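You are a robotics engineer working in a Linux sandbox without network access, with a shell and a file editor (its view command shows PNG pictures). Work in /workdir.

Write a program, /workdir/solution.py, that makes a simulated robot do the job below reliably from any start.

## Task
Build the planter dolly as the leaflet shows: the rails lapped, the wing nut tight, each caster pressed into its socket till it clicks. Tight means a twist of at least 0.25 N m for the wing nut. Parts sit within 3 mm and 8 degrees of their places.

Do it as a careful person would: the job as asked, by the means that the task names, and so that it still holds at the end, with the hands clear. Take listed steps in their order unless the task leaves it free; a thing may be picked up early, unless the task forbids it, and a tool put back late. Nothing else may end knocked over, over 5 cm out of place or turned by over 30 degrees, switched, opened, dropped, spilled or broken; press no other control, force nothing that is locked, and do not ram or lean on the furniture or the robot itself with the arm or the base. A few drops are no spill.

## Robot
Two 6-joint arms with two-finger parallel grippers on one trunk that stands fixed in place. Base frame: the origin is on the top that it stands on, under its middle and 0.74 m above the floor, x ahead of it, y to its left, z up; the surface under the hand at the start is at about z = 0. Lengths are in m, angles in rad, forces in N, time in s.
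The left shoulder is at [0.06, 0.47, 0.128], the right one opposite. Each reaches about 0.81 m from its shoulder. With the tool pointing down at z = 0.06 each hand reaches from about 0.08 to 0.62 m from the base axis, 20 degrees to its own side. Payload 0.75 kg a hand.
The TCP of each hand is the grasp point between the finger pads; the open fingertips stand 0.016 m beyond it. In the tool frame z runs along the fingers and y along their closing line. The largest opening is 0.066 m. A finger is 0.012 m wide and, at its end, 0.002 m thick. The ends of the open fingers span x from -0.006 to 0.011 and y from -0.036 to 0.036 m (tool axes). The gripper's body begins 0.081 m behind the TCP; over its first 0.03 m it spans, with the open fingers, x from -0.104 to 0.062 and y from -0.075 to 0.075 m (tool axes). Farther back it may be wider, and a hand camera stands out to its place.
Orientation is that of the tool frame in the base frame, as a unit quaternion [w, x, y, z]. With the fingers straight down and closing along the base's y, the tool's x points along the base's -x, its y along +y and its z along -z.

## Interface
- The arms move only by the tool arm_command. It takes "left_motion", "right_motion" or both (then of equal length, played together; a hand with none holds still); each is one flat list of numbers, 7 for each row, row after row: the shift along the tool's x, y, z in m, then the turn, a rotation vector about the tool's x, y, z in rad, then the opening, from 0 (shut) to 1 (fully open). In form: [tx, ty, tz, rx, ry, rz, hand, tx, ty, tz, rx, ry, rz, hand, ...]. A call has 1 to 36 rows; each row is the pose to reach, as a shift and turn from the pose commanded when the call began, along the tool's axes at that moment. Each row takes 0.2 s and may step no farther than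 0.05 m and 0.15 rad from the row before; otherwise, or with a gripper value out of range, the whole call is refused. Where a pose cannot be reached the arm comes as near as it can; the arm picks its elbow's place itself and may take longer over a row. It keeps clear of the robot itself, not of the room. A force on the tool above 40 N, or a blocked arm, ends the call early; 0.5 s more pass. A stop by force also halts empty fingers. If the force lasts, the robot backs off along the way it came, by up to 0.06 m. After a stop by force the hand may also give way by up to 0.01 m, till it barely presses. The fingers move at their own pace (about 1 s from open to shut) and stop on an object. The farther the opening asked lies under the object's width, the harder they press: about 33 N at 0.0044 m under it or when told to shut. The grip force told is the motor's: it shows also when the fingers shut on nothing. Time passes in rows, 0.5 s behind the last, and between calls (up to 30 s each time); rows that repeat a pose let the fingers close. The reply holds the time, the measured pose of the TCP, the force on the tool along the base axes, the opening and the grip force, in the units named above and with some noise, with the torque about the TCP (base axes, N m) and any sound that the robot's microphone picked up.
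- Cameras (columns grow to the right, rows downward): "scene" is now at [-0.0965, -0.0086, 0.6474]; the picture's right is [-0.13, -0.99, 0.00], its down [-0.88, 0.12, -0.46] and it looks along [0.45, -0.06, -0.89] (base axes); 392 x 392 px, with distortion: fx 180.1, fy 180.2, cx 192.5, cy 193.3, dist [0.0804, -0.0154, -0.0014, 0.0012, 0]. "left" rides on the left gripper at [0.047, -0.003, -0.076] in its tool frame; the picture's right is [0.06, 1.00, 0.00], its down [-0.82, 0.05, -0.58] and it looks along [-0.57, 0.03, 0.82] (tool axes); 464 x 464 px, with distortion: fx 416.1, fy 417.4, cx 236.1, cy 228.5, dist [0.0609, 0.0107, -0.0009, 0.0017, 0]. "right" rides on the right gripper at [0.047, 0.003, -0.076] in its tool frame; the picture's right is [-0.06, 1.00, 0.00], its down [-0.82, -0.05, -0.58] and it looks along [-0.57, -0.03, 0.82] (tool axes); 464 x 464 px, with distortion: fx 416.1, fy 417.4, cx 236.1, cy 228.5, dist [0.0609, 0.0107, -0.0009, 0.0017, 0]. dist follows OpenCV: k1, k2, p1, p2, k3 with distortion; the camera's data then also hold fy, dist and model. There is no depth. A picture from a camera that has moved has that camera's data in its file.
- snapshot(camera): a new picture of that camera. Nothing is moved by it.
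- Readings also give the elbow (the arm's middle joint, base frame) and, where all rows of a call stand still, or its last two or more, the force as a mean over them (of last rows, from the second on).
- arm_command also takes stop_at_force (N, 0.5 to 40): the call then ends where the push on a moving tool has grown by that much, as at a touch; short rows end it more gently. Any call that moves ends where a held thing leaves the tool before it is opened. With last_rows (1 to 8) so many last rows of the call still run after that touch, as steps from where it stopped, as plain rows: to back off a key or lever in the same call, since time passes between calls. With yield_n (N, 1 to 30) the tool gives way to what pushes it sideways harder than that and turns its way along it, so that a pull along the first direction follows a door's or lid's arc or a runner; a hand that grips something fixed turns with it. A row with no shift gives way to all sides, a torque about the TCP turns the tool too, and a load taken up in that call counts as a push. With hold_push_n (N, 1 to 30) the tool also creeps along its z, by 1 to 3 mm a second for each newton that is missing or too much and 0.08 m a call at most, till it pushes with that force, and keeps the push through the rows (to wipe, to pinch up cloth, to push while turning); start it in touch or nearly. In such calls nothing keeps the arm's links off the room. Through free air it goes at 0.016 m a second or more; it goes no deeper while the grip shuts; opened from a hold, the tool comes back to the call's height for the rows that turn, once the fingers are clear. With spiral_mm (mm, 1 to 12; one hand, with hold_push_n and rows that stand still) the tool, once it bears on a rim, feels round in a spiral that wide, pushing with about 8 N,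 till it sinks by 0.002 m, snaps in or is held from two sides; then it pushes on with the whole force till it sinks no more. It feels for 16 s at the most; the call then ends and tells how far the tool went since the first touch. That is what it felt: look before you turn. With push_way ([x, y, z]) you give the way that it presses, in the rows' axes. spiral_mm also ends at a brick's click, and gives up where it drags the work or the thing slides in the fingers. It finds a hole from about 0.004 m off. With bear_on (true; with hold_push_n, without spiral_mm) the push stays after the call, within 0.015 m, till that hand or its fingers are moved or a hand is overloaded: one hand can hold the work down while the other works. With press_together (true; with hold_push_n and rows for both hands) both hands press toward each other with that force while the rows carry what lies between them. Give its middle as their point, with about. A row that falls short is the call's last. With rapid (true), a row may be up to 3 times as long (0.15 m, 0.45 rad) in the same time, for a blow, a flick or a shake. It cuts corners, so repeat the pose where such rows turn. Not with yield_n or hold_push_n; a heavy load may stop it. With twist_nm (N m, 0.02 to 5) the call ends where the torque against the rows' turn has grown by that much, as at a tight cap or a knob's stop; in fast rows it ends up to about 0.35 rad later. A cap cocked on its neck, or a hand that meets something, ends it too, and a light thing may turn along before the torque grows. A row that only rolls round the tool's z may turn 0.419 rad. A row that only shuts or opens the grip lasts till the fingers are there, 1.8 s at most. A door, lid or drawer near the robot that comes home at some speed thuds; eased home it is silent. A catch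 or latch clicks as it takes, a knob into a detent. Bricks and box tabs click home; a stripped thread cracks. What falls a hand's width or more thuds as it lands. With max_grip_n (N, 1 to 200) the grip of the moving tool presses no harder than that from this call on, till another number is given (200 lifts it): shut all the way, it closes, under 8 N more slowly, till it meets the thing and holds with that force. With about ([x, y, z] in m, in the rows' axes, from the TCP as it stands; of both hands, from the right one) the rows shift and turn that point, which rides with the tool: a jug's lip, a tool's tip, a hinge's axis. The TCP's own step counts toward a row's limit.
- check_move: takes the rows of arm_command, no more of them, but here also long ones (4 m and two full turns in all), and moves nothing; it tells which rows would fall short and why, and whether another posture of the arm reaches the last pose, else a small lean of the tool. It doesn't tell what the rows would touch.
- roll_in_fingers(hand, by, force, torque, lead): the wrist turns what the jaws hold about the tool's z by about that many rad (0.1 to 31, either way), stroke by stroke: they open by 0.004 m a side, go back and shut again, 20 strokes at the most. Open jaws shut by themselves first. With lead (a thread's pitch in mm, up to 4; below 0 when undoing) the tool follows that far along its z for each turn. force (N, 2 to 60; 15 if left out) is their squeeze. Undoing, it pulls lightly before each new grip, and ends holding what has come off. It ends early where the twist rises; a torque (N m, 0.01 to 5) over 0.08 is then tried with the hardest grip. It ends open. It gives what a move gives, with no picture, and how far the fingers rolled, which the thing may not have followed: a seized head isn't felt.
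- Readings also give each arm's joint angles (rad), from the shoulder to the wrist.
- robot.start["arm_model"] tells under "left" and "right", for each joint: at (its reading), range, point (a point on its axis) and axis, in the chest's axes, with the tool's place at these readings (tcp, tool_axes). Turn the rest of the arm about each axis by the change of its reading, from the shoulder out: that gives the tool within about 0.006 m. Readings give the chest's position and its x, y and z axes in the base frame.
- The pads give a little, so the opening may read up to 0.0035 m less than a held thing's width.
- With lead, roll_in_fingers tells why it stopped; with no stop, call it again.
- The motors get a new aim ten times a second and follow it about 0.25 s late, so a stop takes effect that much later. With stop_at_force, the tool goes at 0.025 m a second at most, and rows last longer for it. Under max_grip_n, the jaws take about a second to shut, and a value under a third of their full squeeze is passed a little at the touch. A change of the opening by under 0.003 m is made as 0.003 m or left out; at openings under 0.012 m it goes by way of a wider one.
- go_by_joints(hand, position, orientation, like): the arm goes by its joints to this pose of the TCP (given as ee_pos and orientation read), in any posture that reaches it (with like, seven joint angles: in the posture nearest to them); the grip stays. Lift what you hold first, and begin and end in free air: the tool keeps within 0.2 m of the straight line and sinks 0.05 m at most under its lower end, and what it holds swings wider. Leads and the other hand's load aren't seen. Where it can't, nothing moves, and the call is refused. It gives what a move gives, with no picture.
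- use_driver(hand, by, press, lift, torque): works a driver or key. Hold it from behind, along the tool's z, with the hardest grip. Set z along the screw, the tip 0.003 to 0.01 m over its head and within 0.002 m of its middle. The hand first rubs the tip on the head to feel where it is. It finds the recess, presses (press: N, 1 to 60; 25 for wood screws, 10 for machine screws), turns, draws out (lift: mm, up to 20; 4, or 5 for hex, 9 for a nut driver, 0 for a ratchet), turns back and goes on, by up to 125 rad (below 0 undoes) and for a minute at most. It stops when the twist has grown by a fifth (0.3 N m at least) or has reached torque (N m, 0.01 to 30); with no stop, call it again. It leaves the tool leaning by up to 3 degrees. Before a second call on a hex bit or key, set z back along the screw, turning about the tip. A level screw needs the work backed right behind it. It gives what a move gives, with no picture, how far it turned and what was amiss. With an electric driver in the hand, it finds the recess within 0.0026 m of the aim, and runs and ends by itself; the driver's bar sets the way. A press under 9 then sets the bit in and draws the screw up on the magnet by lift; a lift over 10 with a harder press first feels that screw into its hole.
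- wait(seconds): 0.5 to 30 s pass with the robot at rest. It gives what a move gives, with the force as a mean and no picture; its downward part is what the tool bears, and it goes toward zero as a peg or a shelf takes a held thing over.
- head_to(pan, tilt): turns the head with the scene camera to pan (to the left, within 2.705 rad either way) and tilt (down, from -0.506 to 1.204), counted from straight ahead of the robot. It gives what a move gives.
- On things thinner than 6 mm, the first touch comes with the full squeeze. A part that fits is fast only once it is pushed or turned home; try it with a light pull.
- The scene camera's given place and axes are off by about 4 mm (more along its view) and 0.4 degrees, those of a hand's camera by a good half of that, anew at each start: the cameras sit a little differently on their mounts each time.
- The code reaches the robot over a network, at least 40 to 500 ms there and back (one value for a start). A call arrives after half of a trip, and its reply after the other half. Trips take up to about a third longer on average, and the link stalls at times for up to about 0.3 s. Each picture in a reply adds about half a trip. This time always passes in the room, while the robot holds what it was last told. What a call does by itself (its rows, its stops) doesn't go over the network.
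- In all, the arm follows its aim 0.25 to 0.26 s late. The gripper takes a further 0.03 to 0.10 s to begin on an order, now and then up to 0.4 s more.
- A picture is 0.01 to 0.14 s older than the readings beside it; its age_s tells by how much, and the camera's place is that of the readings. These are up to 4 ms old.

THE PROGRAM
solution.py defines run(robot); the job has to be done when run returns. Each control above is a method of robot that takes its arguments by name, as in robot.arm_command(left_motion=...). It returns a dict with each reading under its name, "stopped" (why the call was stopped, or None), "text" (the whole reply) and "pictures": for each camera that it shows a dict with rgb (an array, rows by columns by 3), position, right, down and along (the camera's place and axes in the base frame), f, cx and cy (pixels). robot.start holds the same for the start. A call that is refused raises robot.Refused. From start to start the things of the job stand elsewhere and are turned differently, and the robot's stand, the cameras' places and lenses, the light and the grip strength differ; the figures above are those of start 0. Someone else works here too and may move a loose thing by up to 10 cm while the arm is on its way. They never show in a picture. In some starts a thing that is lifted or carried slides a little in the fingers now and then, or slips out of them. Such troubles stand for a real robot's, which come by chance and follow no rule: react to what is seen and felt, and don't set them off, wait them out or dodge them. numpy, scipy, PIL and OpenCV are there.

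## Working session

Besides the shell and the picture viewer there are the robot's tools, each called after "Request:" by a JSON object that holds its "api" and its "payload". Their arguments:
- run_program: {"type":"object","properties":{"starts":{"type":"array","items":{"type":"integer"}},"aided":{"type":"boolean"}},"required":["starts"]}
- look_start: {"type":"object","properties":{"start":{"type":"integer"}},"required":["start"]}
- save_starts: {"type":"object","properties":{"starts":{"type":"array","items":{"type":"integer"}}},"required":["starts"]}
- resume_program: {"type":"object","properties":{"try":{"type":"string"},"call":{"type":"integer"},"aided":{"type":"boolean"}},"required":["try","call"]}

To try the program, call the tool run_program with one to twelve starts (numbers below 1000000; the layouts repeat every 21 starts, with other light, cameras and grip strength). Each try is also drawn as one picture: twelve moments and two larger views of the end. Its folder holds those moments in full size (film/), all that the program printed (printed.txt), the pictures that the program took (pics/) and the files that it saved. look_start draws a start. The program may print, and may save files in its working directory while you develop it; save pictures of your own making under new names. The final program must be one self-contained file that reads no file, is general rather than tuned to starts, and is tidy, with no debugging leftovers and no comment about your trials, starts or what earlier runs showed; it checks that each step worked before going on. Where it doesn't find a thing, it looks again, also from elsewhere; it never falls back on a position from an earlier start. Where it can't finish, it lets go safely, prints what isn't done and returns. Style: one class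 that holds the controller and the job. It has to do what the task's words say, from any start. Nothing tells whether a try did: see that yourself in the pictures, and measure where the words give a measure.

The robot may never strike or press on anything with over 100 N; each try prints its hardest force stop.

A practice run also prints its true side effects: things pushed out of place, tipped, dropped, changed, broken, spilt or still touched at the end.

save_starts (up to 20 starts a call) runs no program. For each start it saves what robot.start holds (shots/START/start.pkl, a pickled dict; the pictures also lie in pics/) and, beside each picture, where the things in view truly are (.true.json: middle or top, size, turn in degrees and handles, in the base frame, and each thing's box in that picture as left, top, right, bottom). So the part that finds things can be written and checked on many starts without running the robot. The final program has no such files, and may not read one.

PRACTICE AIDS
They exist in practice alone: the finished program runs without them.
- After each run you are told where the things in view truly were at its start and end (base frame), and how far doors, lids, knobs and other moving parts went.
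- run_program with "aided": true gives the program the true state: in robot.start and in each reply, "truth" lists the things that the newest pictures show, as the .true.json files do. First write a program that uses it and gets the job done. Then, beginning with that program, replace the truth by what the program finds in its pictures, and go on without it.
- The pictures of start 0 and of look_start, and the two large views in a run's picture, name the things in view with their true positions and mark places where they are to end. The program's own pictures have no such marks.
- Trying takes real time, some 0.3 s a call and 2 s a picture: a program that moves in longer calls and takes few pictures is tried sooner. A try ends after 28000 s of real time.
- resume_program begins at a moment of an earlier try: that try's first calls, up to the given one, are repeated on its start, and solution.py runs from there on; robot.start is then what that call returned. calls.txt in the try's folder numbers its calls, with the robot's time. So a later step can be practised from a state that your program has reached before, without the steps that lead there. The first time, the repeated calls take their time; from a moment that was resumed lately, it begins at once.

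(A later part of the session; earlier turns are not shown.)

```bash
cd /workdir; cat src/40_helpers.py src/42_grasps.py src/50_motion.py
```

```text
# ---------------------------------------------------------------- the gripper's room

GRIPPER_BODY = gripper_body()
BODY_POINTS = skin(GRIPPER_BODY, 20 * MM)
SHUT_FINGER_POINTS = skin([finger_solid(1, 0)], 6 * MM)
BALL = solid(40 * unit(np.array([d for d in itertools.product((-1, 0, 1), repeat=3) if any(d)], float)) * 1.4)


def gripper_points(width):
    finger = SHUT_FINGER_POINTS + [0, width / 2, 0]
    return np.r_[finger, finger * [1, -1, 1], BODY_POINTS]


def row_count(hand, start, end, stride):
    """How many rows a move between two sets of joint angles takes."""
    poses = [forward(hand, q) for q in np.linspace(start, end, 7)]
    distance, angle = np.max([apart(a, b) for a, b in itertools.pairwise(poses)], axis=0) * 6
    return max(1, math.ceil(max(distance / stride, angle / 0.135)))


# ---------------------------------------------------------------- grasps

FINGERTIP = 16 * MM
ACROSS_X, ACROSS_Y, ACROSS_Z = rz(-90 * DEG), np.eye(3), rx(90 * DEG)


def pinches(point, across, width, angles, reaches, pad=4, cost=0.0):
    """Tool poses in a part's frame that pinch it at a point (mm), closing along the y axis of the turn across.

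    angles: how far the tool leans, about that axis, from pointing down that turn's z; reaches: how far the
    fingertips go past the point; pad: where the point lies along the tool's x.
    """
    grasps = []
    for angle, flip, reach in itertools.product(angles, (0, math.pi), reaches):
        turn = across @ ry(angle * DEG) @ TOOL_DOWN @ rz(flip)
        spot = np.array([pad * MM, 0, FINGERTIP - reach * MM])
        grasps.append(Record(pose=frame(turn, np.array(point) * MM - turn @ spot), spot=spot, width=width * MM,
                             cost=cost + 0.1 * (max(reaches) - reach)))
    return grasps


def rail_grasps(places):
    """Across the rail; a grasp costs more the farther off the middle it is, or if the camera faces away from it."""
    grasps = []
    for x, side in itertools.product(places, (1, -1)):
        for grasp in pinches((side * x, 0, 13), ACROSS_Y, 45, range(-30, 31, 10), (9,), cost=x / 50):
            grasp.cost += 3.0 * (side * grasp.pose[0, 0] < 0)
            grasps.append(grasp)
    return grasps


def both_ways(*angles):
    return [sign * angle for angle in angles for sign in (1, -1)]


TIPPED = [0, *both_ways(20, 35, 40, 45, 50, 55, 60, 75, 90, 105, 120, 135, 160)]
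STEEP = both_ways(70, 90, 110)
GRASPS = {
    BOLT_RAIL.name: rail_grasps((34, 50, 70)),
    CROSS_RAIL.name: rail_grasps((42, 55, 75)),
    SOCKET.name: pinches((0, 0, 26), ACROSS_X, 24, range(-180, 180, 10), (4.5,))
    + pinches((0, 0, 9), ACROSS_X, 15, both_ways(90, 120, 135, 150), (4.5,), cost=2),
    NUT.name: pinches((0, 0, 16.3), ACROSS_X, 41, TIPPED, (5, 3.5))
    + pinches((0, 0, 16.3), ACROSS_X, 41, both_ways(120), (2,), cost=3)
    + pinches((0, 0, 6.3), ACROSS_Z, 12.6, (0, 180), (3,), pad=4.75, cost=2),
    CASTER.name: pinches(AXLE, ACROSS_X, 46, TIPPED, (5.5,))
    + pinches(AXLE, ry(30 * DEG) @ ACROSS_X, 46, STEEP, (5.5,), cost=1)
    + pinches(AXLE, ry(60 * DEG) @ ACROSS_X, 46, STEEP, (5.5,), cost=1.5)
    + [grasp for tread in (-55, -20, 15, 50, 85) for grasp in
       pinches(ry(tread * DEG) @ UP * 18 + AXLE, ACROSS_Y, 19, (tread - 15, tread, tread + 15), (4.5,), cost=1)]
    + [grasp for roll in (0, -22, 22) for place in (-9, -17)
       for grasp in pinches((0, 0, place), rz(roll * DEG) @ ACROSS_X, 7.8, STEEP, (4.5,), pad=4.75, cost=3 - place / 9)],
}
NUT_TURNING = pinches((0, 0, 10.5), rz(-19 * DEG), 17.6, (0,), (4,), pad=0.5)


def pokes(point, width):
    """Tool poses that set the fingertips, this far apart, down on a point of a part."""
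    return [grasp for k in range(6) for grasp in pinches(point, rz(k * 30 * DEG), width, (0,), (0,))]


PRESSES = {CROSS_RAIL.name: [g for x in (-18, 18) for g in pinches((x, 0, 26), ACROSS_X, 0, (0,), (0,))],
           SOCKET.name: pokes((0, 0, 31), 14), CASTER.name: pokes((12, 0, 58), 0)}


def entry(tip, travel, safe):
    """How a part goes in (mm): its leading point's z, that point's way from mouth to seat, and how far it
    must be in before the hand may let go."""
    return Record(tip=np.array([0, 0, tip * MM]), travel=travel * MM, safe=safe * MM)


ENTRIES = {CROSS_RAIL.name: entry(13, 27, 19), NUT.name: entry(0, 14, 3), SOCKET.name: entry(0, 19, 6),
           CASTER.name: entry(-25.2, 25.2, 8)}


def spun(pose, count=24):
    """A pose turned in even steps about its own z."""
    return [pose @ frame(rz(k * 2 * math.pi / count)) for k in range(count)]


def same_looking(item):
    """The poses in which a part would look as it does now."""
    return spun(item.pose) if item.kind is SOCKET else [item.pose]


def strain(q):
    """How awkward a posture is: it grows near the joints' limits."""
    return 2 * np.exp(-np.minimum(q - JOINT_LOW, JOINT_HIGH - q) / 0.15).sum()


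GRIP_SPREAD = (0.004, 0.001, 0.004, 0.05, 0.08, 0.05)
SLIPS = [(0, 0, 0, roll, 0, yaw) for roll, yaw in ((0, 0), *itertools.product(both_ways(0.07), repeat=2))]
SLIPS += [(x, 0, z, 0, swing, 0) for swing in (0, *both_ways(0.15, 0.3, 0.5))
          for z in (0, 0.005, -0.005, 0.01) for x in (0, 0.005, -0.005)]
TOUCH_FORCE, SEAT_TOLERANCE, CREEP = 7, 3.5 * MM, np.array([0.85, 1, 0.85, 1, 1, 1])
RETRIES = [(0, 0, 0)] * 3 + [(1, 0, 1), (-1, 0, -1), (0, 1, 0), (0, -1, 0), (0, 0, 0)]
JAW_GAP, BACK_OFF, HOVER, GRIP_TOLERANCE = 7 * MM, 55 * MM, 45 * MM, 5 * MM
SITE_MARGIN, LAYOVER_COST, SETBACKS = 12 * MM, 3.0, 6
LAPPED = frame(rz(90 * DEG))
RAILS, STEPS = (BOLT_RAIL, CROSS_RAIL), (CROSS_RAIL, NUT, SOCKET, CASTER)
NUT_PITCH, NUT_SWING, NUT_TWIST, STROKE_END = 1.25 * MM, 56 * MM, 0.4, 2.6


class DollyBuilder:
    """The robot's controller, its picture of the table, and the job."""

    def __init__(self, robot):
        self.robot = robot
        self.arms = {hand: Record(play=np.zeros(6), opening=1.0, correction=np.zeros(18), base=np.eye(4),
                                  tints=[], held=None, grasp=None, grip=None) for hand in HANDS}
        self.clicked = False
        self.read(robot.start)
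        for hand, arm in self.arms.items():
            arm.given_mount = arm.mount = inverse(forward(hand, arm.q)) @ undistorted(robot.start['pictures'][hand]).pose
        self.robot_parts = [thing(MAST, np.eye(4))]
        self.robot_parts += [thing(ARM_BASE, frame(place=SHOULDER[hand] * [1, 1, 0])) for hand in HANDS]
        self.things = [thing(UNSEEN, np.eye(4))]
        self.area = self.site = None
        self.mishaps = Counter()

    # ------------------------------------------------------------ moving

    def read(self, reply):
        self.reply = reply
        self.clicked |= any(sound in str(reply.get('heard')) for sound in ('snap', 'click'))
        for hand, arm in self.arms.items():
            q = np.delete(reply[f'{hand}_joint angles'], 2) * READING_SIGN[hand]
            arm.q = nearby_joints(hand, q, frame(forward(hand, q)[:3, :3], reply[f'{hand}_ee_pos']))
            arm.width = reply[f'{hand}_width']
        return reply

    def tool(self, hand, q=None):
        """The tool's true pose, now or at these joint readings."""
        arm = self.arms[hand]
        return arm.base @ forward(hand, (arm.q if q is None else q) + arm.correction[:6])

    def joints(self, hand, pose, spare=0.0):
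        """The joint readings at which the tool truly has this pose; None if that is out of range."""
        arm = self.arms[hand]
        q = backward(hand, inverse(arm.base) @ pose)
        if q is None:
            return None
        q -= arm.correction[:6]
        return q if (q > JOINT_LOW + spare).all() and (q < JOINT_HIGH - spare).all() else None

    def send(self, hand, poses, **options):
        """Plays rows that are given as poses in the frame of the commanded tool."""
        arm = self.arms[hand]
        rows = [float(value) for pose in poses for value in (*to_twist(pose), arm.opening)]
        self.read(self.robot.arm_command(**{f'{hand}_motion': rows}, **options))
        if arm.held and abs(arm.width - arm.grasp.width) > GRIP_TOLERANCE:
            lost, arm.held = arm.held, None
            lost.pose = lost.pose if lost.built else self.tool(hand) @ arm.grip
            raise RuntimeError(f'the {lost.kind.name} slipped out of the fingers')

    def follow(self, hand, path, stride=0.035, slack=1.0, **options):
        """Moves through joint waypoints, leading each joint by its sag and its friction. False if it was stopped."""
        arm = self.arms[hand]
        q, command = arm.q, arm.q + sag(hand, arm.q) + arm.play
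        origin, steps, play = command, [], arm.play
        for goal in path:
            ahead = np.where(np.abs(goal - q) > 0.001, JOINT_PLAY * np.sign(goal - q), play if steps else 0)
            ahead = play + (ahead - play) * slack
            start, end = q + sag(hand, q) + ahead, goal + sag(hand, goal) + ahead
            if np.abs(start - command).max() > 0.004:
                steps.append((start, q))
            count = row_count(hand, start, end, stride)
            steps += [(start + (end - start) * k / count, q + (goal - q) * k / count) for k in range(1, count + 1)]
            q, command, play = goal, end, ahead
        for first in range(0, len(steps), 36):
            chunk, into = steps[first:first + 36], inverse(forward(hand, origin))
            before = steps[max(first + len(chunk) - 3, 0)][1] if len(steps) > 3 else arm.q
            self.send(hand, [into @ forward(hand, row) for row, _ in chunk], **options)
            origin = chunk[-1][0]
            if self.reply['stopped']:
                arm.play = np.zeros(6)
                return False
        moved = np.abs(arm.q - before) > 0.0015
        arm.play = np.where(moved & ((arm.q - before) * (q - before) > 0), JOINT_PLAY * np.sign(q - before),
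                            np.clip(origin - arm.q - sag(hand, arm.q), -JOINT_PLAY, JOINT_PLAY))
        return True

    def line(self, hand, start, end, step=0.012):
        """Joint waypoints along a straight line between two tool poses; None if it leaves the arm's range."""
        twist = to_twist(inverse(start) @ end)
        count = math.ceil(max(np.linalg.norm(twist[:3]) / step, np.linalg.norm(twist[3:]) / 0.1, 1))
        path = [self.joints(hand, start @ from_twist(twist * k / count), -0.04) for k in range(1, count + 1)]
        return None if any(q is None for q in path) else path

    def glide(self, hand, pose, **options):
        path = self.line(hand, self.tool(hand), pose)
        if path is None:
            raise RuntimeError(f'the {hand} arm cannot move straight there')
        return self.follow(hand, path, **options)

    def nudge(self, hand, point, target, **options):
        """Brings a point of the tool frame a short way to the target with the wrist held still; returns its miss."""
        q = self.arms[hand].q.copy()
        _, points, axes = arm_chain(hand, q)
        for _ in range(2):
            place = apply(self.tool(hand, q), point)
            q[:3] += np.linalg.solve(np.cross(axes[:3], place - points[:3]).T, target - place)
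        self.follow(hand, [q], **options)
        return apply(self.tool(hand), point) - target

    def settle(self, hand, point, target, tolerance, tries=4):
        """Takes out the miss between a point of the tool frame and the target; returns what is left of it."""
        miss = apply(self.tool(hand), point) - target
        for _ in range(tries):
            if np.linalg.norm(miss * [1, 1, 0.6]) < tolerance:
                break
            miss = self.nudge(hand, point, target, slack=0.85)
            self.note('settle', miss * 1000)
        return np.linalg.norm(miss)

    def bear(self, hand, force, turn=0.0):
        """Presses straight down with the blocked tool, and then turns it about its axis."""
        arm = self.arms[hand]
        rest = arm.q + sag(hand, arm.q)
        start, end = rest + arm.play, rest + bearing(hand, arm.q, force)
        end[5] = start[5]
        steps = [*np.linspace(start, end, math.ceil(np.abs(end - start).max() / 0.01) + 1)[1:]]
        steps += [*np.linspace(end, end + np.eye(6)[5] * turn, math.ceil(turn / 0.3) + 2)[1:]]
        self.send(hand, [inverse(forward(hand, start)) @ forward(hand, row) for row in steps])
        arm.play = np.zeros(6) if self.reply['stopped'] else steps[-1] - arm.q - sag(hand, arm.q)

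    def relax(self, hand):
        """Takes the commands back to where the joints are, so that the tool presses on nothing."""
        self.follow(hand, [self.arms[hand].q])

    def ease(self, hand, height):
        """Raises the command of a blocked tool so that it bears on nothing any more."""
        self.send(hand, [frame(place=self.tool(hand)[2, :3] * height)])

    def set_jaws(self, hand, width):
        self.arms[hand].opening = opening_for(width)
        self.send(hand, [np.eye(4)])

    def terrain(self, without=()):
        return height_map([item for item in self.things + self.robot_parts
                           if not any(item is other for other in [*without, *(a.held for a in self.arms.values())])])

    def moving_points(self, hand):
        """Points on the gripper and on what it holds, in the tool frame."""
        arm = self.arms[hand]
        points = gripper_points(arm.width)
        return np.r_[points, apply(arm.grip, arm.held.kind.shape.skin)] if arm.held else points

    def raised(self, hand, q, level, points):
        """Waypoints that lift the tool till its lowest point is at this level, drawing it in where the reach ends."""
        pose = self.tool(hand, q)
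        rise = level - apply(pose, points)[:, 2].min()
        if rise < 3 * MM:
            return [q]
        inward = unit((SHOULDER[hand] - pose[:3, 3]) * [1, 1, 0])
        for pull in (0, 0.1, 0.25, 0.5, -0.25):
            path = self.line(hand, pose, shifted(pose, rise * (UP + pull * inward)), 0.03)
            if path:
                return [q, *path]
        return None

    def route(self, hand, start, goal, heights):
        """The lowest way between these joint angles that stays well over the heights; empty if there is none."""
        points = self.moving_points(hand)
        for level in (0.05, 0.08, 0.12, 0.16, 0.22):
            up, down = (self.raised(hand, q, level, points) for q in (start, goal))
            if up and down:
                count = 2 * row_count(hand, up[-1], down[-1], 0.03)
                across = np.linspace(up[-1], down[-1], count + 1)
                if all(headroom(heights, apply(self.tool(hand, q), points)) > 14 * MM for q in across):
                    return up[1:] + down[::-1]
        return []

    def routes(self, hand, goal):
        """Ways to these joint angles: straight or by a detour, with ever less room beside them."""
        ends, heights = (self.arms[hand].q, goal), self.terrain()
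        detours = [[]] + [[self.joints(hand, shifted(self.tool(hand, q), (ahead, 0, 0.06))) for q in chosen]
                          for ahead in (0.07, -0.07, 0.15) for chosen in (ends[:1], ends[1:], ends)]
        detours += [[np.r_[pan * SIDE[hand], -0.2, 1.7, q[3:]] for q in ends] for pan in (-0.8, 0)]
        for margin in (14, 8, 2):
            wide = widened(heights, margin * MM)
            for stops in ([ends[0], *detour, goal] for detour in detours if all(q is not None for q in detour)):
                legs = [self.route(hand, *leg, wide) for leg in itertools.pairwise(stops)]
                if all(legs):
                    yield sum(legs, [])

    def travel(self, hand, goal):
        """Brings the arm to these joint angles through free air, with the other arm out of the way."""
        for other in HANDS:
            if other != hand and self.tool(other)[1, 3] * SIDE[other] < 0.5:
                self.park(other)
        self.go(hand, goal)

    def go(self, hand, goal):
        path = next(self.routes(hand, goal), None)
        if path is None:
            raise RuntimeError(f'there is no free way for the {hand} arm')
        if not self.follow(hand, path):
            raise RuntimeError(f'the {hand} arm was stopped on its way')

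    def park(self, hand):
        self.go(hand, self.joints(hand, frame(rz(0.6 * SIDE[hand]) @ TOOL_DOWN, (0.28, 0.62 * SIDE[hand], 0.24))))
```

```bash
cd /workdir; cat src/60_look.py src/70_plan.py
```

```text
    # ------------------------------------------------------------ looking

    def look(self, hand):
        """A picture from this hand's camera, with the fingers and both arms masked out."""
        arm = self.arms[hand]
        view = undistorted(self.robot.snapshot(camera=hand)['pictures'][hand])
        view.hand, view.mount = hand, arm.mount
        view.q = nearby_joints(hand, arm.q, view.pose @ inverse(arm.given_mount))
        view.pose = camera_pose(view, arm.correction)
        view.tool = self.tool(hand, view.q)
        into = inverse(view.pose)
        fingers = silhouette(view, [finger_solid(side, arm.width) for side in (-1, 1)], into @ view.tool)
        covered = cv2.dilate(fingers, disc(4 if arm.correction.any() else 12))
        for other, state in self.arms.items():
            shoulder, _, elbow, wrist = arm_chain(other, state.q)[1][:4]
            links = [*np.linspace(shoulder, elbow, 8), *np.linspace(elbow, wrist, 8)[:3 if other == hand else 8]]
            for point in links:
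                if apply(into, point)[2] > 0.08:
                    covered |= silhouette(view, [BALL], into @ frame(place=point))
            if other != hand and apply(into, self.tool(other)[:3, 3])[2] > 0.05:
                parts = GRIPPER_BODY + [finger_solid(side, state.width) for side in (-1, 1)]
                covered |= silhouette(view, parts, into @ self.tool(other))
        view.free &= covered == 0
        classify(view, arm.tints)
        return view

    def viewpoints(self, hand, target, distances, leans):
        """Joint angles from which the hand's camera looks at the target, at these slants and from all round."""
        arm = self.arms[hand]
        sight = arm.mount[:3, :3] @ unit(np.array([0, -0.08, 1]))
        found = []
        for distance, lean, yaw in itertools.product(distances, leans, np.arange(24) * 15 * DEG):
            turn = rz(yaw) @ ry(math.atan2(-sight[0], sight[2]) - lean) @ TOOL_DOWN
            q = self.joints(hand, frame(turn, target - turn @ (sight * distance + arm.mount[:3, 3])), 0.08)
            if q is not None:
                found.append(q)
        return found

    def free_poses(self, hand, candidates, margin=20 * MM):
        """Those of these joint angles at which the gripper has plenty of room."""
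        wide, points = widened(self.terrain(), margin), self.moving_points(hand)
        return (q for q in candidates if headroom(wide, apply(self.tool(hand, q), points)) > margin)

    def scan(self, slant=0):
        """Pictures of the whole table, with the wrists turned a different way for each."""
        views = []
        for hand in HANDS:
            self.arms[hand].opening = 1.0
            spots = [(0.5, 0.52), (0.4, 0.66), (0.3, 0.54), (0.19, 0.62), (0.14, 0.3), (0.3, 0.32), (0.48, 0.33),
                     (0.48, 0.09), (0.3, 0.1), (0.15, 0.1), (0.32, -0.06)]
            for k, (x, y) in enumerate(spots):
                wish = np.array([0.4, -0.4, 0])[(k + slant) % 3], np.array([0, 1.5, 2.6, -1.5])[(k + slant) % 4]
                options = self.viewpoints(hand, np.array([x, y * SIDE[hand], 0]), (0.4, 0.35), (0, 12 * DEG, 24 * DEG))
                options.sort(key=lambda q: 2 * abs(q[3] - wish[0]) + abs(q[5] - wish[1] * SIDE[hand]))
                q = next(self.free_poses(hand, options), None)
                if q is not None:
                    self.travel(hand, q)
                    views.append(self.look(hand))
        return views

    def calibrate(self, views):
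        """Finds each arm's joint offsets and camera mount, and puts the views where they truly were."""
        for hand, arm in self.arms.items():
            own = [view for view in views if view.hand == hand]
            arm.mount = true_mount(own) if own else arm.mount
            for view in own:
                view.mount = arm.mount
        corrections = {hand: arm.correction for hand, arm in self.arms.items()}
        for reach, likeness, scales in ((0.09, 0.6, (30, 20, 12, 8, 5, 3, 2)), (0.006, 0.6, (2, 1.5, 1.5))):
            for view in views:
                view.specks = find_specks(view)
            matches = matching_specks(views, reach, likeness)
            if not matches:
                return False
            corrections, misses = adjusted(views, matches, corrections, np.array(scales) * MM)
            for view in views:
                view.pose = camera_pose(view, corrections[view.hand])
        for hand, arm in self.arms.items():
            arm.correction, arm.base = corrections[hand], base_error(hand, corrections[hand])
        return (misses < 2 * MM).sum() > 300

    def survey(self):
        """Finds every thing on the table; the first time, it also calibrates the arms."""
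        views, loose = [], [item for item in self.things if not item.done]
        for slant in range(3):
            views += self.scan(slant)
            if self.site is None:
                if not self.calibrate(views):
                    continue
                self.area = table_area(views)
            found = self.find_dolly(views)
            if not found and any(item.done for item in self.things):
                continue
            for kinds in SEARCHES:
                found += discover(kinds, views, found + self.robot_parts, self.area, loose)
            lacking = [k for kinds in SEARCHES for k in kinds if sum(item.kind is k for item in found) < k.count]
            if not lacking or (slant > 0 and all(k in (NUT, SOCKET, CASTER) for k in lacking)):
                for rail in (item for item in found if item.kind is BOLT_RAIL):
                    rail.built |= any(old.kind is BOLT_RAIL and old.built and apart(old.pose, rail.pose)[0] < 0.015
                                      for old in self.things)
                self.things = found
                return
        raise RuntimeError('the rails, the blocks and the leaflet could not all be found')

    def find_dolly(self, views):
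        """The lapped rails and the parts that are on them, wherever these views show them."""
        parts = [item for item in self.things if item.built]
        frames = discover([FRAME], views, self.robot_parts, self.area) if len(parts) > 1 else []
        if not frames:
            return []
        before = self.first(BOLT_RAIL).pose
        now = min(spun(frames[0].pose, 4), key=lambda pose: apart(pose, before)[1])
        self.slide(parts, before, now)
        return self.inspected(parts, views)

    def inspected(self, parts, views):
        """Refines the rails' poses by these views, and returns those of the dolly's parts that are in place."""
        in_place = []
        for item in parts:
            others = [other for other in parts if other is not item]
            if not item.done and item.kind is not BOLT_RAIL:
                seen = thing(item.kind, item.pose)
                merit = examined(seen, views, others, [unexplained(view, others).clip(0) for view in views])
                if merit < 0.25 or np.linalg.norm(middle_of(seen) - middle_of(item)) > 8 * MM:
                    continue
            if item.kind in RAILS:
                found = fit(item.kind.shape, item.pose, facing(views, item)[:4], frame(place=middle_of(item)),
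                            CLOSE_SPREAD, others)
                riders = [other for other in others if other.kind in (SOCKET, CASTER)
                          and abs((inverse(item.pose) @ other.pose)[1, 3]) < 0.02]
                self.slide([item, *riders], item.pose, found.pose)
            in_place.append(item)
        return in_place

    def views_of(self, target, distance, lean):
        """Two pictures of a place, from different sides."""
        hand = min(HANDS, key=lambda hand: np.linalg.norm(target - SHOULDER[hand]))
        options, views = self.viewpoints(hand, target, (distance,), (lean,)), []
        for _ in range(2):
            options.sort(key=lambda q: strain(q) + 0.3 * np.abs(q - self.arms[hand].q).max())
            q = next(self.free_poses(hand, options), None)
            if q is not None:
                self.travel(hand, q)
                views.append(self.look(hand))
                options = [other for other in options if apart(forward(hand, other), forward(hand, q))[1] > 70 * DEG]
        return views

    def visible_share(self, hand, q, points, besides):
        """How many of these points the hand's camera would see at these joint angles."""
        arm, tool = self.arms[hand], self.tool(hand, q)
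        camera = tool @ arm.mount
        places = apply(inverse(camera), points)
        seen = (np.abs(places[:, :2]) < 0.48 * places[:, 2:]).all(1)
        blockers = [([finger_solid(side, arm.width - 3 * MM) for side in (-1, 1)], tool)]
        blockers += [(item.kind.shape.solids, tool @ arm.grip if item is arm.held else item.pose)
                     for item in self.things if item is not besides]
        for solids, pose in blockers:
            seen &= ~hidden(solids, apply(inverse(pose), camera[:3, 3]), apply(inverse(pose), points))
        return seen.mean()

    def located(self, item, view, spread, centre=None, turns=(0,)):
        """A thing's pose as a close view shows it; None if it is not about where it is believed to be."""
        others = [other for other in neighbours(item, self.things, 0.15)
                  if not (item.kind is FRAME and other.kind in RAILS)]
        axes = frame(place=middle_of(item) if centre is None else centre)
        shifts = 1.5 * spread[0] * np.array([(0, 0, 0), (1, 0, 0), (-1, 0, 0), (0, 1, 0), (0, -1, 0)])
        found = max((fit(item.kind.shape, shifted(item.pose, shift) @ frame(rz(turn)), [view], shifted(axes, shift),
                         spread, others, 15) for shift in shifts for turn in turns),
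                    key=lambda found: found.score + found.weakest)
        share = colour_match(thing(item.kind, found.pose), [view], [unexplained(view, others).clip(0)])[0]
        self.note('sighted', item, view, found, share)
        return found.pose if found.score > 0.26 and found.weakest > 0.15 and share > 0.45 else None

    def confirm(self, item, view, centre=None):
        """Checks that a thing is still in its place, and returns its pose as seen; the dolly moves as one."""
        spread = CLOSE_SPREAD[:5] + (1e-4,) if item.kind is SOCKET and item.built else CLOSE_SPREAD
        pose = self.located(item, view, spread, centre)
        if pose is None:
            raise RuntimeError(f'the {item.kind.name} is not where it was')
        pivot = frame(place=middle_of(item) if centre is None else centre)
        moving = [other for other in self.things if other.built] if item.built else [item]
        self.slide(moving, pivot, pose @ inverse(item.pose) @ pivot)
        return pose

    @staticmethod
    def slide(things, before, now):
        """Moves things over the table as a frame on them has moved."""
        turn = rz(heading(now @ inverse(before)))
        motion = frame(turn, now[:3, 3] * [1, 1, 0]) @ frame(place=-before[:3, 3] * [1, 1, 0])
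        for item in things:
            item.pose = motion @ item.pose

    def check_grip(self, hand, view):
        """Measures how the held part sits in the fingers, allowing for a slide or a swing between them."""
        arm = self.arms[hand]
        axes = view.tool @ frame(place=arm.grasp.spot)
        local, found = inverse(axes) @ view.tool @ arm.grip, None
        for k, slip in enumerate(map(from_twist, SLIPS)):
            trial = fit(arm.held.kind.shape, axes @ slip @ local, [view], axes @ slip, GRIP_SPREAD, (), 15)
            if found is None or trial.score > found.score + 0.02:
                found = trial
            if found.score > 0.42 and k >= 13:
                break
        self.note('held', arm.held, view, found, to_twist(inverse(axes) @ found.pose @ inverse(view.tool @ arm.grip) @ axes))
        if found.score > 0.25:
            arm.grip = inverse(view.tool) @ found.pose
        arm.held.pose = view.tool @ arm.grip

    def note(self, *a):
        pass

    # ------------------------------------------------------------ planning

    def rooms(self, without=(), added=()):
        """Height maps widened by ever smaller margins, each with what it costs to need no more than that."""
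        heights = np.maximum(self.terrain(without), height_map(added))
        return [(widened(heights, margin * MM), cost) for margin, cost in ((12, 0), (7, 0.6), (3.5, 2.5))]

    def stance(self, hand, pose, grasp, rooms, backing):
        """Cost and joint angles for taking up this tool pose with open jaws, coming from backing; None if it cannot."""
        if pose[2, 2] > -0.55:
            return None
        q, before = (self.joints(hand, shifted(pose, share * backing), 0.02) for share in (0, 1))
        if q is None or before is None or np.abs(q - before).max() > 1:
            return None
        points = apply(pose, gripper_points(min(grasp.width + 2 * JAW_GAP, 66 * MM)))
        for heights, cost in rooms:
            if all(headroom(heights, points + share * backing) > 1.4 * MM for share in (0, 0.3, 0.6, 1)):
                return cost + max(strain(q), strain(before)) + 4 * (1 + pose[2, 2]), q
        return None

    def stances(self, poses, grasps, rooms, picking, hands=HANDS):
        """The ways to hold a part in one of these poses, cheapest first."""
        found = []
        for grasp, pose in itertools.product(grasps, poses):
            tool = pose @ grasp.pose
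            for hand in hands if tool[2, 2] < -0.55 and abs(tool[2, 1]) < 0.45 else ():
                way = self.stance(hand, tool, grasp, rooms, -tool[:3, 2] * BACK_OFF if picking else UP * HOVER)
                if way:
                    found.append(Record(hand=hand, grasp=grasp, pose=pose, q=way[1],
                                        cost=way[0] + grasp.cost / 2 + self.mishaps[hand, id(grasp)]))
        return sorted(found, key=lambda way: way.cost)

    @staticmethod
    def paired(picks, places):
        """The cheapest pick and place that use the same hand and grasp; None if there are none."""
        pairs = [(pick, place) for pick in picks for place in places
                 if pick.hand == place.hand and pick.grasp is place.grasp]
        return min(pairs, key=lambda p: p[0].cost + p[1].cost + 0.15 * np.abs(p[0].q - p[1].q).max(), default=None)

    def free_spots(self, item, towards):
        """Places on the table where a part may be put down for a while, best first."""
        taken = self.terrain([item]) > 0
        if self.site is not None:
            taken |= height_map(self.rails()) > 0
        room = cv2.distanceTransform(np.uint8(~taken), cv2.DIST_L2, 5) * MAP_CELL
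        spots = np.mgrid[0.1:0.52:0.03, self.area[0, 1] + 0.1:self.area[1, 1] - 0.1:0.03].reshape(2, -1).T
        spare = room[cell_of(spots)] - min(item.kind.shape.radius, 0.05)
        reach = np.min([np.linalg.norm(spots - SHOULDER[hand][:2], axis=1) for hand in HANDS], axis=0)
        cost = (np.linalg.norm(spots - middle_of(item)[:2], axis=1) + np.linalg.norm(spots - towards[:2], axis=1)
                + 12 * np.maximum(0.06 - spare, 0) + 3 * np.maximum(np.abs(reach - 0.4) - 0.1, 0))
        return [spots[k] for k in np.argsort(cost) if spare[k] > 0.02], widened(np.uint8(taken), 0.018)

    def layovers(self, item, towards):
        """Groups of resting poses for a part, one group for each free spot."""
        spots, taken = self.free_spots(item, towards)
        for spot in spots:
            poses = []
            for way in item.kind.rests[:3 if item.kind is CASTER else 2]:
                middle = apply(way.pose, item.kind.shape.middle) * [1, 1, 0]
                poses += [turn @ shifted(way.pose, -middle) for turn in spun(frame(place=(*spot, 0)), 12)]
            yield [pose for pose in poses if not taken[cell_of(apply(pose, item.kind.shape.skin))].any()]

    def plan(self, item, goals, grasps=None, aside=False):
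        """A pick and a place that bring a part to one of the goals, else to where it can better be taken from.

        Returns the pick, the place, and whether that place is a goal.
        """
        rooms, usual = self.rooms([item]), GRASPS[item.kind.name]
        picks = self.stances(same_looking(item), usual if grasps is None else usual + grasps, rooms, True)
        places = self.stances(goals, grasps or usual, rooms, False)
        if item.kind in (SOCKET, CASTER):
            places = [way for way in places if (way.pose @ way.grasp.pose @ self.arms[way.hand].mount)[2, 2] < -0.6]
        direct = None if aside else self.paired(picks, places)
        if not picks or not (places or aside):
            raise RuntimeError(f'there is no room to {"place" if picks else "take"} the {item.kind.name}')
        best = (direct[0].cost + direct[1].cost, *direct, True) if direct else (math.inf,)
        first, second = ({(way.hand, id(way.grasp)): way for way in ways[::-1]} for ways in (picks, places))
        fallback, finds = None, 0
        least = picks[0].cost + min((way.cost for way in places), default=0) + LAYOVER_COST
        for poses in itertools.islice(self.layovers(item, goals[0][:3, 3]), 60):
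            if best[0] < least + 3 or finds > 5 or (fallback and not places):
                break
            for pose in poses:
                ways = (way for pick in first.values()
                        for way in self.stances([pose], [pick.grasp], rooms, False, [pick.hand]))
                there = self.paired(first.values(), list(ways))
                if there is None:
                    continue
                fallback = fallback or there
                again = spun(pose, 12 if abs(pose[2, 2]) > 0.9 else 4) if item.kind is SOCKET else [pose]
                onward = self.paired([way for place in second.values() for way in
                                      self.stances(again, [place.grasp], rooms, True, [place.hand])], second.values())
                if onward:
                    cost = sum(way.cost for way in there + onward) + LAYOVER_COST
                    best = min(best, (cost, *there, False), key=lambda option: option[0])
            finds += best[0] < math.inf
        if best[0] < math.inf:
            return best[1:]
        if fallback is None:
            raise RuntimeError(f'the {item.kind.name} cannot be brought any nearer')
        return *fallback, False

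    def sites(self):
        """Poses for the bolt rail at which the whole dolly has room and is in reach, best first."""
        rail = self.first(BOLT_RAIL)
        grid = np.mgrid[0.14:0.44:0.01, -0.36:0.37:0.01, 0:math.pi:5 * DEG].reshape(3, -1).T
        grid = np.r_[[[*rail.pose[:2, 3], heading(rail.pose)]], grid]
        along = np.linspace(-0.135, 0.135, 13)[:, None]
        way = np.c_[np.cos(grid[:, 2]), np.sin(grid[:, 2])][:, None]
        bolt, cross = (grid[:, None, :2] + along * axis for axis in (way, way[..., ::-1] * [-1, 1]))

        def gap(things, points):
            room = cv2.distanceTransform(np.uint8(height_map(things) == 0), cv2.DIST_L2, 5) * MAP_CELL
            return room[cell_of(points)].min(1) - 26 * MM

        both = np.concatenate([bolt, cross], axis=1)
        fixed = gap([item for item in self.things if item.kind.name not in GRASPS] + self.robot_parts, both)
        reach = np.min([np.linalg.norm(both[:, [0, 6, 12, 13, 25]] - SHOULDER[hand][:2], axis=2) for hand in HANDS], 0)
        cost = 40 * np.maximum(0.035 - fixed, 0) + 25 * np.maximum(reach - 0.52, 0).sum(1) + 0.8
        cost += 2.0 * (gap([self.first(CROSS_RAIL)], bolt) < SITE_MARGIN)
        for item in self.things:
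            if item.kind.name in GRASPS:
                spans = [np.maximum(np.linalg.norm(grid[:, :2] - SHOULDER[hand][:2], axis=1),
                                    np.linalg.norm((middle_of(item) - SHOULDER[hand])[:2]) - 0.05) for hand in HANDS]
                cost += np.interp(np.minimum(*spans), [0.56, 0.64], [0, 0.7])
            if item.kind in (SOCKET, NUT, CASTER):
                cost += np.interp(gap([item], both), [SITE_MARGIN, SITE_MARGIN + MM, 0.08], [0.7, 0.25, 0])
        cost[0] -= 0.8
        usable = (fixed > 0.012) & (reach.max(1) < 0.575) & (reach[:, 1] < 0.56) & (reach.min(1) > 0.2)
        usable &= (both[..., 1] > self.area[0, 1] + 0.04).all(1) & (both[..., 1] < self.area[1, 1] - 0.04).all(1)
        return [frame(rz(grid[k, 2]), (*grid[k, :2], 0)) for k in np.argsort(cost) if usable[k]][:400]

    def first(self, of_kind):
        return next((item for item in self.things if item.kind is of_kind), None)
```

```bash
cd /workdir; cat src/80_hands.py src/85_nut.py src/90_job.py
```

```text
    # ------------------------------------------------------------ picking and placing

    def reachable(self, hand, pose):
        q = self.joints(hand, pose, -0.03)
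        if q is None:
            raise RuntimeError(f'the {hand} arm does not reach that far')
        return q

    def pick(self, item, way):
        """Takes a part the planned way, having seen that it is still there."""
        hand, grasp, arm = way.hand, way.grasp, self.arms[way.hand]
        label = inverse(item.pose) @ way.pose

        def aim(back):
            return item.pose @ label @ grasp.pose @ frame(place=(0, 0, -back))

        self.mishaps[hand, id(grasp)] += 1
        arm.opening = opening_for(grasp.width + 2 * JAW_GAP)
        self.travel(hand, self.reachable(hand, aim(BACK_OFF)))
        self.confirm(item, self.look(hand))
        self.glide(hand, aim(16 * MM))
        self.settle(hand, grasp.spot, apply(aim(16 * MM), grasp.spot), 2 * MM, 2)
        self.glide(hand, aim(3 * MM))
        item.pose = item.pose @ label
        self.shut_on(hand, item, grasp, 0.9 * MM)
        self.mishaps[hand, id(grasp)] -= 1

    def shut_on(self, hand, item, grasp, tolerance):
        """Centres the open jaws on a part and shuts them."""
        arm = self.arms[hand]
        if self.settle(hand, grasp.spot, apply(item.pose @ grasp.pose, grasp.spot), tolerance) > 5 * MM:
            raise RuntimeError(f'the fingers do not get round the {item.kind.name}')
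        self.set_jaws(hand, 0)
        self.note('shut', hand, to_twist(inverse(item.pose @ grasp.pose) @ self.tool(hand)), arm.width * 1000)
        if abs(arm.width - grasp.width) > GRIP_TOLERANCE:
            raise RuntimeError(f'the fingers missed the {item.kind.name}')
        arm.held, arm.grasp, arm.grip = item, grasp, inverse(self.tool(hand)) @ item.pose
        arm.grip[1, 3] -= apply(arm.grip @ grasp.pose, grasp.spot)[1]

    def hover(self, hand, goal, lift):
        """The tool pose that holds the part this high over its goal."""
        return shifted(goal @ inverse(self.arms[hand].grip), UP * lift)

    def let_go(self, hand, height=HOVER):
        """Opens the jaws and draws the hand straight up."""
        arm = self.arms[hand]
        arm.held = None
        self.set_jaws(hand, arm.width + 2 * JAW_GAP)
        self.lift(hand, height)

    def lift(self, hand, height):
        points = self.moving_points(hand)
        path = self.raised(hand, self.arms[hand].q, apply(self.tool(hand), points)[:, 2].min() + height, points)
        if path and len(path) > 1:
            self.follow(hand, path[1:])

    def put_down(self, hand, goal):
        """Sets the held part down on a level top."""
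        arm, item = self.arms[hand], self.arms[hand].held
        self.travel(hand, self.reachable(hand, self.hover(hand, goal, HOVER)))
        self.check_grip(hand, self.look(hand))
        self.glide(hand, self.hover(hand, goal, 10 * MM))
        self.glide(hand, self.hover(hand, goal, 3 * MM))
        self.settle(hand, arm.grip[:3, 3], goal[:3, 3], 1.0 * MM, 2)
        self.note('down', hand, to_twist(inverse(goal) @ self.tool(hand) @ arm.grip))
        item.pose = shifted(goal, (self.tool(hand) @ arm.grip - goal)[:3, 3] * [1, 1, 0])
        self.let_go(hand)

    def fetch(self, items, goals, grasps=None):
        """Gets one of these parts into a hand so that it can go to one of the goals; returns that hand and goal."""
        for _ in range(4):
            item, (pick, place, direct) = self.first_plan(items, goals, grasps)
            self.pick(item, pick)
            if direct:
                return place.hand, place.pose
            self.put_down(place.hand, place.pose)
            items = [item]
        raise RuntimeError(f'no good hold on the {item.kind.name} was found')

    def first_plan(self, items, goals, grasps):
        for item in items[:-1]:
            with suppress(RuntimeError):
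                return item, self.plan(item, goals, grasps)
        return items[-1], self.plan(items[-1], goals, grasps)

    # ------------------------------------------------------------ fitting parts together

    def line_up(self, hand, base, seat, way_in):
        """Looks at the held part and at its seat on the base, from a pose that shows both; returns the seat's pose."""
        goal = base.pose @ seat
        over = self.hover(hand, goal, way_in.travel + HOVER)
        mouth = frame(place=apply(goal, way_in.tip) + UP * way_in.travel)
        ring = np.array([apply(turn, (11 * MM, 0, 2 * MM)) for turn in spun(mouth, 12)])
        ahead, left = unit(np.cross(over[:3, 1], UP)), over[:3, 1]
        options = [self.joints(hand, shifted(over, x * ahead + y * left + z * UP)) for x in np.arange(-3, 4) * 0.02
                   for y in (0, -0.04, 0.04, -0.06, 0.06) for z in (0, 0.03)]
        options = self.free_poses(hand, [q for q in options if q is not None], 8 * MM)
        self.travel(hand, min(options, default=self.reachable(hand, over), key=lambda q: 3 * apart(
            self.tool(hand, q), over)[0] - self.visible_share(hand, q, ring, base)))
        view = self.look(hand)
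        self.check_grip(hand, view)
        seen = self.confirm(base, view, mouth[:3, 3])
        return shifted(base.pose @ seat, UP * (apply(seen @ inverse(base.pose), mouth[:3, 3]) - mouth[:3, 3]))

    def descend(self, hand, point, start, distance):
        """Lowers a point of the tool from over start, till that far below it or till a light touch stops it.

        Round about start it hardly sinks while it is off the line. Returns how far below start it has got.
        """
        offset, lead = apply(self.tool(hand), point) - start, 0
        while -offset[2] < distance - 0.5 * MM and lead < 14 * MM:
            depth = -offset[2]
            astray = abs(depth) < 3 * MM and distance > 0 and np.linalg.norm(offset[:2]) > 0.8 * MM
            step = 0.7 * MM if astray else min(3 * MM, distance + MM - depth)
            if depth < 4 * MM:
                offset = self.nudge(hand, point, start - UP * (depth + step), stride=2 * MM, slack=CREEP)
                offset[2] -= depth + step
            else:
                self.glide(hand, shifted(self.tool(hand), -UP * step), stride=2 * MM)
                offset = apply(self.tool(hand), point) - start
            short = depth + step + offset[2]
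            lead = max(lead + short, 0) if short > 0.3 * step else 0
            self.note('feed', offset * 1000, np.array(self.reply[f'{hand}_contact_force']), lead * 1000)
            if short > 0.5 * step and lead > 2.5 * MM and self.reply[f'{hand}_contact_force'][2] > TOUCH_FORCE:
                break
        self.ease(hand, min(lead, 7 * MM) + MM)
        return -offset[2]

    def feed(self, hand, goal, way_in):
        """Lowers the held part into its seat as far as it slides with a light touch; returns how far it is in."""
        tip = apply(self.arms[hand].grip, way_in.tip)
        mouth = apply(goal, way_in.tip) + UP * way_in.travel
        for gap in (25 * MM, 10 * MM):
            self.glide(hand, self.hover(hand, goal, way_in.travel + gap))
        self.nudge(hand, tip, mouth + UP * 7 * MM)
        self.settle(hand, tip, mouth + UP * 4 * MM, 0.7 * MM, 4)
        return self.descend(hand, tip, mouth, way_in.travel)

    def insert(self, hand, base, goal):
        """Enters the held part into its seat, looking anew and trying round about if it lands on the rim."""
        item, seat = self.arms[hand].held, inverse(base.pose) @ goal
        way_in = ENTRIES[item.kind.name]
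        for x, y, turn in RETRIES:
            goal = self.line_up(hand, base, seat, way_in) @ frame(rz(turn * DEG))
            depth = self.feed(hand, shifted(goal, rz(heading(self.tool(hand))) @ [x * MM, y * MM, 0]), way_in)
            self.note('insert', item.kind.name, x, y, depth * 1000, (goal - base.pose @ seat)[2, 3] * 1000)
            if depth > way_in.safe:
                item.built, item.pose = True, base.pose @ seat
                return depth
        raise RuntimeError(f'the {item.kind.name} does not go in')

    def press(self, item):
        """Presses a part with the fingertips, harder and harder; True once it is down, or has clicked if it is a caster."""
        ways = self.stances([shifted(item.pose, UP * 16 * MM)], PRESSES[item.kind.name], self.rooms([item]), True)
        if not ways:
            raise RuntimeError(f'there is no room to press the {item.kind.name}')
        hand, grasp, arm = ways[0].hand, ways[0].grasp, self.arms[ways[0].hand]
        self.mishaps[hand, id(grasp)] += 1
        aim = item.pose @ grasp.pose
        arm.opening = opening_for(40 * MM)
        self.travel(hand, self.reachable(hand, shifted(aim, UP * HOVER)))
        top = apply(aim, grasp.spot)
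        seen = self.located(item, self.look(hand), SEATED_SPREAD, top, (0, 0.4, -0.4) if item.kind is CASTER else (0,))
        if seen is None:
            raise RuntimeError(f'the {item.kind.name} is not in its seat')
        aside = (apply(seen @ grasp.pose, grasp.spot) - top) * [1, 1, 0]
        top, arm.opening = top + aside, opening_for(grasp.width)
        self.glide(hand, shifted(aim, aside + UP * 22 * MM))
        self.settle(hand, grasp.spot, top + UP * 17 * MM, 1.2 * MM, 3)
        self.descend(hand, grasp.spot, top, 0)
        for force in range(10, 32, 3) if item.kind is CASTER else range(7, 20, 3):
            self.bear(hand, force)
            height = (apply(self.tool(hand), grasp.spot) - top)[2]
            home = self.clicked if item.kind is CASTER else abs(height) < SEAT_TOLERANCE
            self.note('press', force, (apply(self.tool(hand), grasp.spot) - top) * 1000, np.array(self.reply[f'{hand}_contact_force']), self.clicked, bool(self.reply['stopped']))
            if home or self.reply['stopped'] or height < -2 * SEAT_TOLERANCE:
                break
        self.lift(hand, HOVER)
        self.mishaps[hand, id(grasp)] -= home
        return home

    # ------------------------------------------------------------ the wing nut

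    def regrip_nut(self, hand, nut, home):
        """Opens the jaws, turns the wrist back, sees where nut and dolly are now, and takes the nut again."""
        arm = self.arms[hand]
        nut.pose = frame(rz(heading(self.tool(hand) @ arm.grip)), nut.pose[:3, 3])
        arm.held = None
        self.relax(hand)
        self.set_jaws(hand, NUT_SWING)
        sunk = (nut.pose @ arm.grasp.pose - self.tool(hand))[2, 3]
        if sunk > 2 * MM:
            self.glide(hand, shifted(self.tool(hand), UP * sunk))
        starts = [(self.joints(hand, nut.pose @ grasp.pose, -0.03), grasp) for grasp in NUT_TURNING]
        starts = [(q, grasp) for q, grasp in starts if q is not None]
        if not starts:
            raise RuntimeError(f'the {hand} arm does not reach the wing nut')
        q, grasp = min(starts, key=lambda start: start[0][5])
        self.follow(hand, [q])
        view = self.look(hand)
        rails = thing(FRAME, self.first(BOLT_RAIL).pose)
        rails.built = True
        self.confirm(rails, view, nut.pose[:3, 3])
        seen = self.located(nut, view, (0.0003, 0.0003, 0.002, 0.001, 0.001, 0.2), turns=(0, 0.25, 0.5))
        if seen is not None:
            nut.pose = frame(rz(heading(seen)), (*nut.pose[:2, 3], max((seen[2, 3] + nut.pose[2, 3]) / 2, RAIL_TOP)))
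        homeward = np.clip((home - nut.pose[:3, 3]) * [0.2, 0.2, 0], -0.7 * MM, 0.7 * MM)
        self.shut_on(hand, thing(NUT, shifted(nut.pose, homeward)), grasp, 1.3 * MM)

    def stroke(self, hand, nut, readings):
        """Turns the nut as far as the wrist goes, in short steps near the rail; True once the twist shows it tight.

        The hand bears down meanwhile, so that the dolly does not turn along. The readings so far tell the
        wrist's own friction.
        """
        arm, twists = self.arms[hand], [0.0]
        while arm.q[5] < STROKE_END - 0.05 and self.tool(hand)[2, 3] - FINGERTIP > RAIL_TOP + 1.5 * MM:
            begun, biting = arm.q[5], twists[-1] > 0.13
            free_run = (nut.pose[2, 3] - RAIL_TOP - 1.3 * MM) / NUT_PITCH * 2 * math.pi
            self.bear(hand, 13 if biting else 7, min(0.07 if biting else max(free_run, 0.2), STROKE_END - begun))
            nut.pose[2, 3] = max(nut.pose[2, 3] - NUT_PITCH * (arm.q[5] - begun) / (2 * math.pi), RAIL_TOP)
            readings.append(self.reply[f'{hand}_moment'][2])
            twists.append(readings[-1] - np.clip(np.median(readings), 0.05, 0.25))
            self.note('stroke', arm.q[5], self.tool(hand)[:3, 3] * 1000, nut.pose[2, 3] * 1000, twists[-1], arm.width * 1000)
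            if min(twists[-2:]) > NUT_TWIST or min(twists[-5:]) > 0.75 * NUT_TWIST:
                return True
        return False

    def tighten(self, nut):
        """Runs the nut down the bolt by half turns, and tightens it."""
        hand = next((hand for hand, arm in self.arms.items() if arm.held), None)
        if hand is None:
            ways = self.stances([nut.pose], NUT_TURNING, self.rooms([nut]), True)
            if not ways:
                raise RuntimeError('there is no room to turn the wing nut')
            hand = ways[0].hand
            self.pick(nut, ways[0])
        home, readings = nut.pose[:3, 3].copy(), [0.08] * 9
        for _ in range(24):
            if self.stroke(hand, nut, readings):
                break
            self.regrip_nut(hand, nut, home)
        else:
            raise RuntimeError('the wing nut does not get tight')
        nut.pose = frame(rz(heading(self.tool(hand) @ self.arms[hand].grip)), nut.pose[:3, 3])
        self.relax(hand)
        self.let_go(hand)
        if nut.pose[2, 3] > RAIL_TOP + 2.5 * MM:
            raise RuntimeError('the wing nut is stuck above the rail')

    # ------------------------------------------------------------ the job

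    def rails(self):
        """Both rails, where they are or are to be on the dolly."""
        bolt, cross = (self.first(of_kind) for of_kind in RAILS)
        bolt = bolt if bolt.built else thing(BOLT_RAIL, self.site)
        return [bolt, cross if cross.built else thing(CROSS_RAIL, bolt.pose @ LAPPED)]

    def seats(self, of_kind):
        """The free places for parts of a kind, each with the part that it lies on."""
        rails = self.rails()
        if of_kind is CROSS_RAIL:
            return [(rails[0], pose) for pose in spun(rails[1].pose, 2)]
        if of_kind is NUT:
            return [(rails[0], pose) for pose in spun(shifted(rails[0].pose, UP * RAIL_TOP), 12)]
        places = [(rail, rail.pose @ frame(place=(x, 0, RAIL_TOP - SOCKET_NECK)))
                  for rail in rails for x in (-HOLE_SPAN, HOLE_SPAN)]
        if of_kind is CASTER:
            sockets = self.parts(SOCKET, True) or [thing(SOCKET, pose) for _, pose in places]
            places = [(socket, shifted(socket.pose, UP * SOCKET_HEIGHT)) for socket in sockets]
        return [(base, turned) for base, pose in places for turned in spun(pose)
                if all(apart(item.pose, pose)[0] > 0.05 for item in self.parts(of_kind, True))]

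    def parts(self, of_kind, built):
        """The parts of a kind that are on the dolly, or are not; the nearest to it first."""
        parts = [item for item in self.things if item.kind is of_kind and item.built == built]
        return sorted(parts, key=lambda item: np.linalg.norm(middle_of(item) - self.site[:3, 3]))

    def choose_site(self):
        rooms = self.rooms([item for item in self.things if item.kind.name in GRASPS])
        for self.site in self.sites():
            wanted = [(spun(rail.pose, 2), GRASPS[rail.kind.name]) for rail in self.rails()]
            wanted += [([pose], NUT_TURNING) for _, pose in self.seats(NUT)[:6]]
            wanted += [([pose], PRESSES[CASTER.name]) for _, pose in self.seats(CASTER)[::24]]
            if all(self.stances(poses, grasps, rooms, False) for poses, grasps in wanted):
                return
        raise RuntimeError('there is no room for the dolly')

    def clear_site(self, rail):
        """Moves aside the loose parts that lie where this rail is to go, or that the dolly would shut in."""
        kept = widened(height_map([rail]), SITE_MARGIN - 4 * MM)
        dolly = self.rails() + [thing(CASTER, pose) for _, pose in self.seats(CASTER)[::6]]
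        for item in self.things:
            if item.kind.name not in GRASPS or item.built or item.kind is rail.kind:
                continue
            in_the_way = kept[cell_of(apply(item.pose, item.kind.shape.skin))].any()
            if not in_the_way and item.kind not in RAILS:
                before, after = (self.stances(same_looking(item), GRASPS[item.kind.name], self.rooms([item], added), True)
                                 for added in ([], dolly if item.kind is CASTER else dolly[:2]))
                in_the_way = before and (not after or after[0].cost > before[0].cost + 3)
            if in_the_way:
                goals = [pose for _, pose in self.seats(item.kind)]
                pick, place, _ = self.plan(item, goals, aside=True)
                self.pick(item, pick)
                self.put_down(place.hand, place.pose)

    def lay_bolt_rail(self):
        rail = self.first(BOLT_RAIL)
        self.choose_site()
        self.clear_site(self.rails()[0])
        if apart(rail.pose, self.site)[0] > 2 * MM or abs(wrap(heading(rail.pose) - heading(self.site), math.pi)) > DEG:
            self.put_down(*self.fetch([rail], spun(self.site, 2)))
        rail.built = True

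    def stand_up_nut(self, nut):
        """Sets the nut upright on a rail, where the fingers can take it from above."""
        spots = [rail.pose @ frame(place=(x, 0, RAIL_TOP)) for rail in self.rails() for x in (-0.07, 0.07)]
        rooms = self.rooms([nut])
        goals = [pose for spot in spots for pose in spun(spot, 12) if self.stances([pose], NUT_TURNING, rooms, True)]
        if not goals:
            raise RuntimeError('there is no room to stand the wing nut up')
        self.put_down(*self.fetch([nut], goals))

    def mount(self, of_kind):
        """Takes a loose part of this kind and enters it into a free seat."""
        items = self.parts(of_kind, False)
        if not items:
            raise RuntimeError(f'a {of_kind.name} is missing')
        if of_kind is CROSS_RAIL:
            self.clear_site(self.rails()[1])
        if of_kind is NUT and items[0].pose[2, 2] < 0.9:
            self.stand_up_nut(items[0])
        seats = [(base, inverse(base.pose) @ pose, pose) for base, pose in self.seats(of_kind)]
        hand, goal = self.fetch(items, [pose for *_, pose in seats], NUT_TURNING if of_kind is NUT else None)
        base, seat, _ = next(entry for entry in seats if entry[2] is goal)
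        item, self.clicked = self.arms[hand].held, False
        depth = self.insert(hand, base, base.pose @ seat)
        if of_kind is NUT:
            item.pose[2, 3] = BOLT_TOP - depth
        else:
            self.let_go(hand)

    def fasten(self, item):
        """Makes a part that sits on the dolly fast, and checks that it is home."""
        if item.kind is NUT:
            self.tighten(item)
            self.inspected(self.rails(), self.views_of(item.pose[:3, 3], 0.33, 0))
        elif not (item.kind is CASTER and self.clicked) and not self.press(item):
            item.built = item.kind is CASTER
            raise RuntimeError(f'the {item.kind.name} is not home in its seat')
        item.done = True

    def advance(self):
        """Does the next step of the leaflet; False if there is none left."""
        if not self.first(BOLT_RAIL).built:
            self.lay_bolt_rail()
            return True
        for of_kind in STEPS:
            for item in self.parts(of_kind, True):
                if not item.done:
                    self.fasten(item)
                    return True
            if len(self.parts(of_kind, True)) < of_kind.count:
                self.mount(of_kind)
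                return True
        return False

    def free_hands(self):
        """Puts down what a hand still holds, and lifts the hands clear."""
        for hand, arm in self.arms.items():
            if arm.held and not arm.held.built:
                rooms = self.rooms()
                layovers = itertools.islice(self.layovers(arm.held, self.site[:3, 3]), 80)
                ways = (way for poses in layovers for way in self.stances(poses, [arm.grasp], rooms, False, [hand]))
                with suppress(RuntimeError, StopIteration):
                    self.put_down(hand, next(ways).pose)
            if self.tool(hand)[2, 3] < 0.15:
                self.let_go(hand, 0.1)

    def build(self):
        """The whole job. After a setback the table is surveyed anew, and the work goes on from what is there."""
        troubles, setbacks = (RuntimeError, self.robot.Refused), Counter()
        while max(setbacks.values(), default=0) < SETBACKS:
            try:
                self.survey()
                while self.advance():
                    pass
                break
            except troubles as trouble:
                print(f'Setback: {trouble}')
                setbacks[sum(item.done for item in self.things)] += 1
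                with suppress(*troubles):
                    self.free_hands()
        for hand in HANDS:
            with suppress(*troubles):
                self.park(hand)
        counts = {k.name: k.count - sum(item.kind is k and item.done for item in self.things) for k in STEPS}
        undone = ', '.join(f'{count} x {name}' for name, count in counts.items() if count)
        print(f'Not fitted: {undone}' if undone else 'The dolly is built.')


def run(robot):
    DollyBuilder(robot).build()
```

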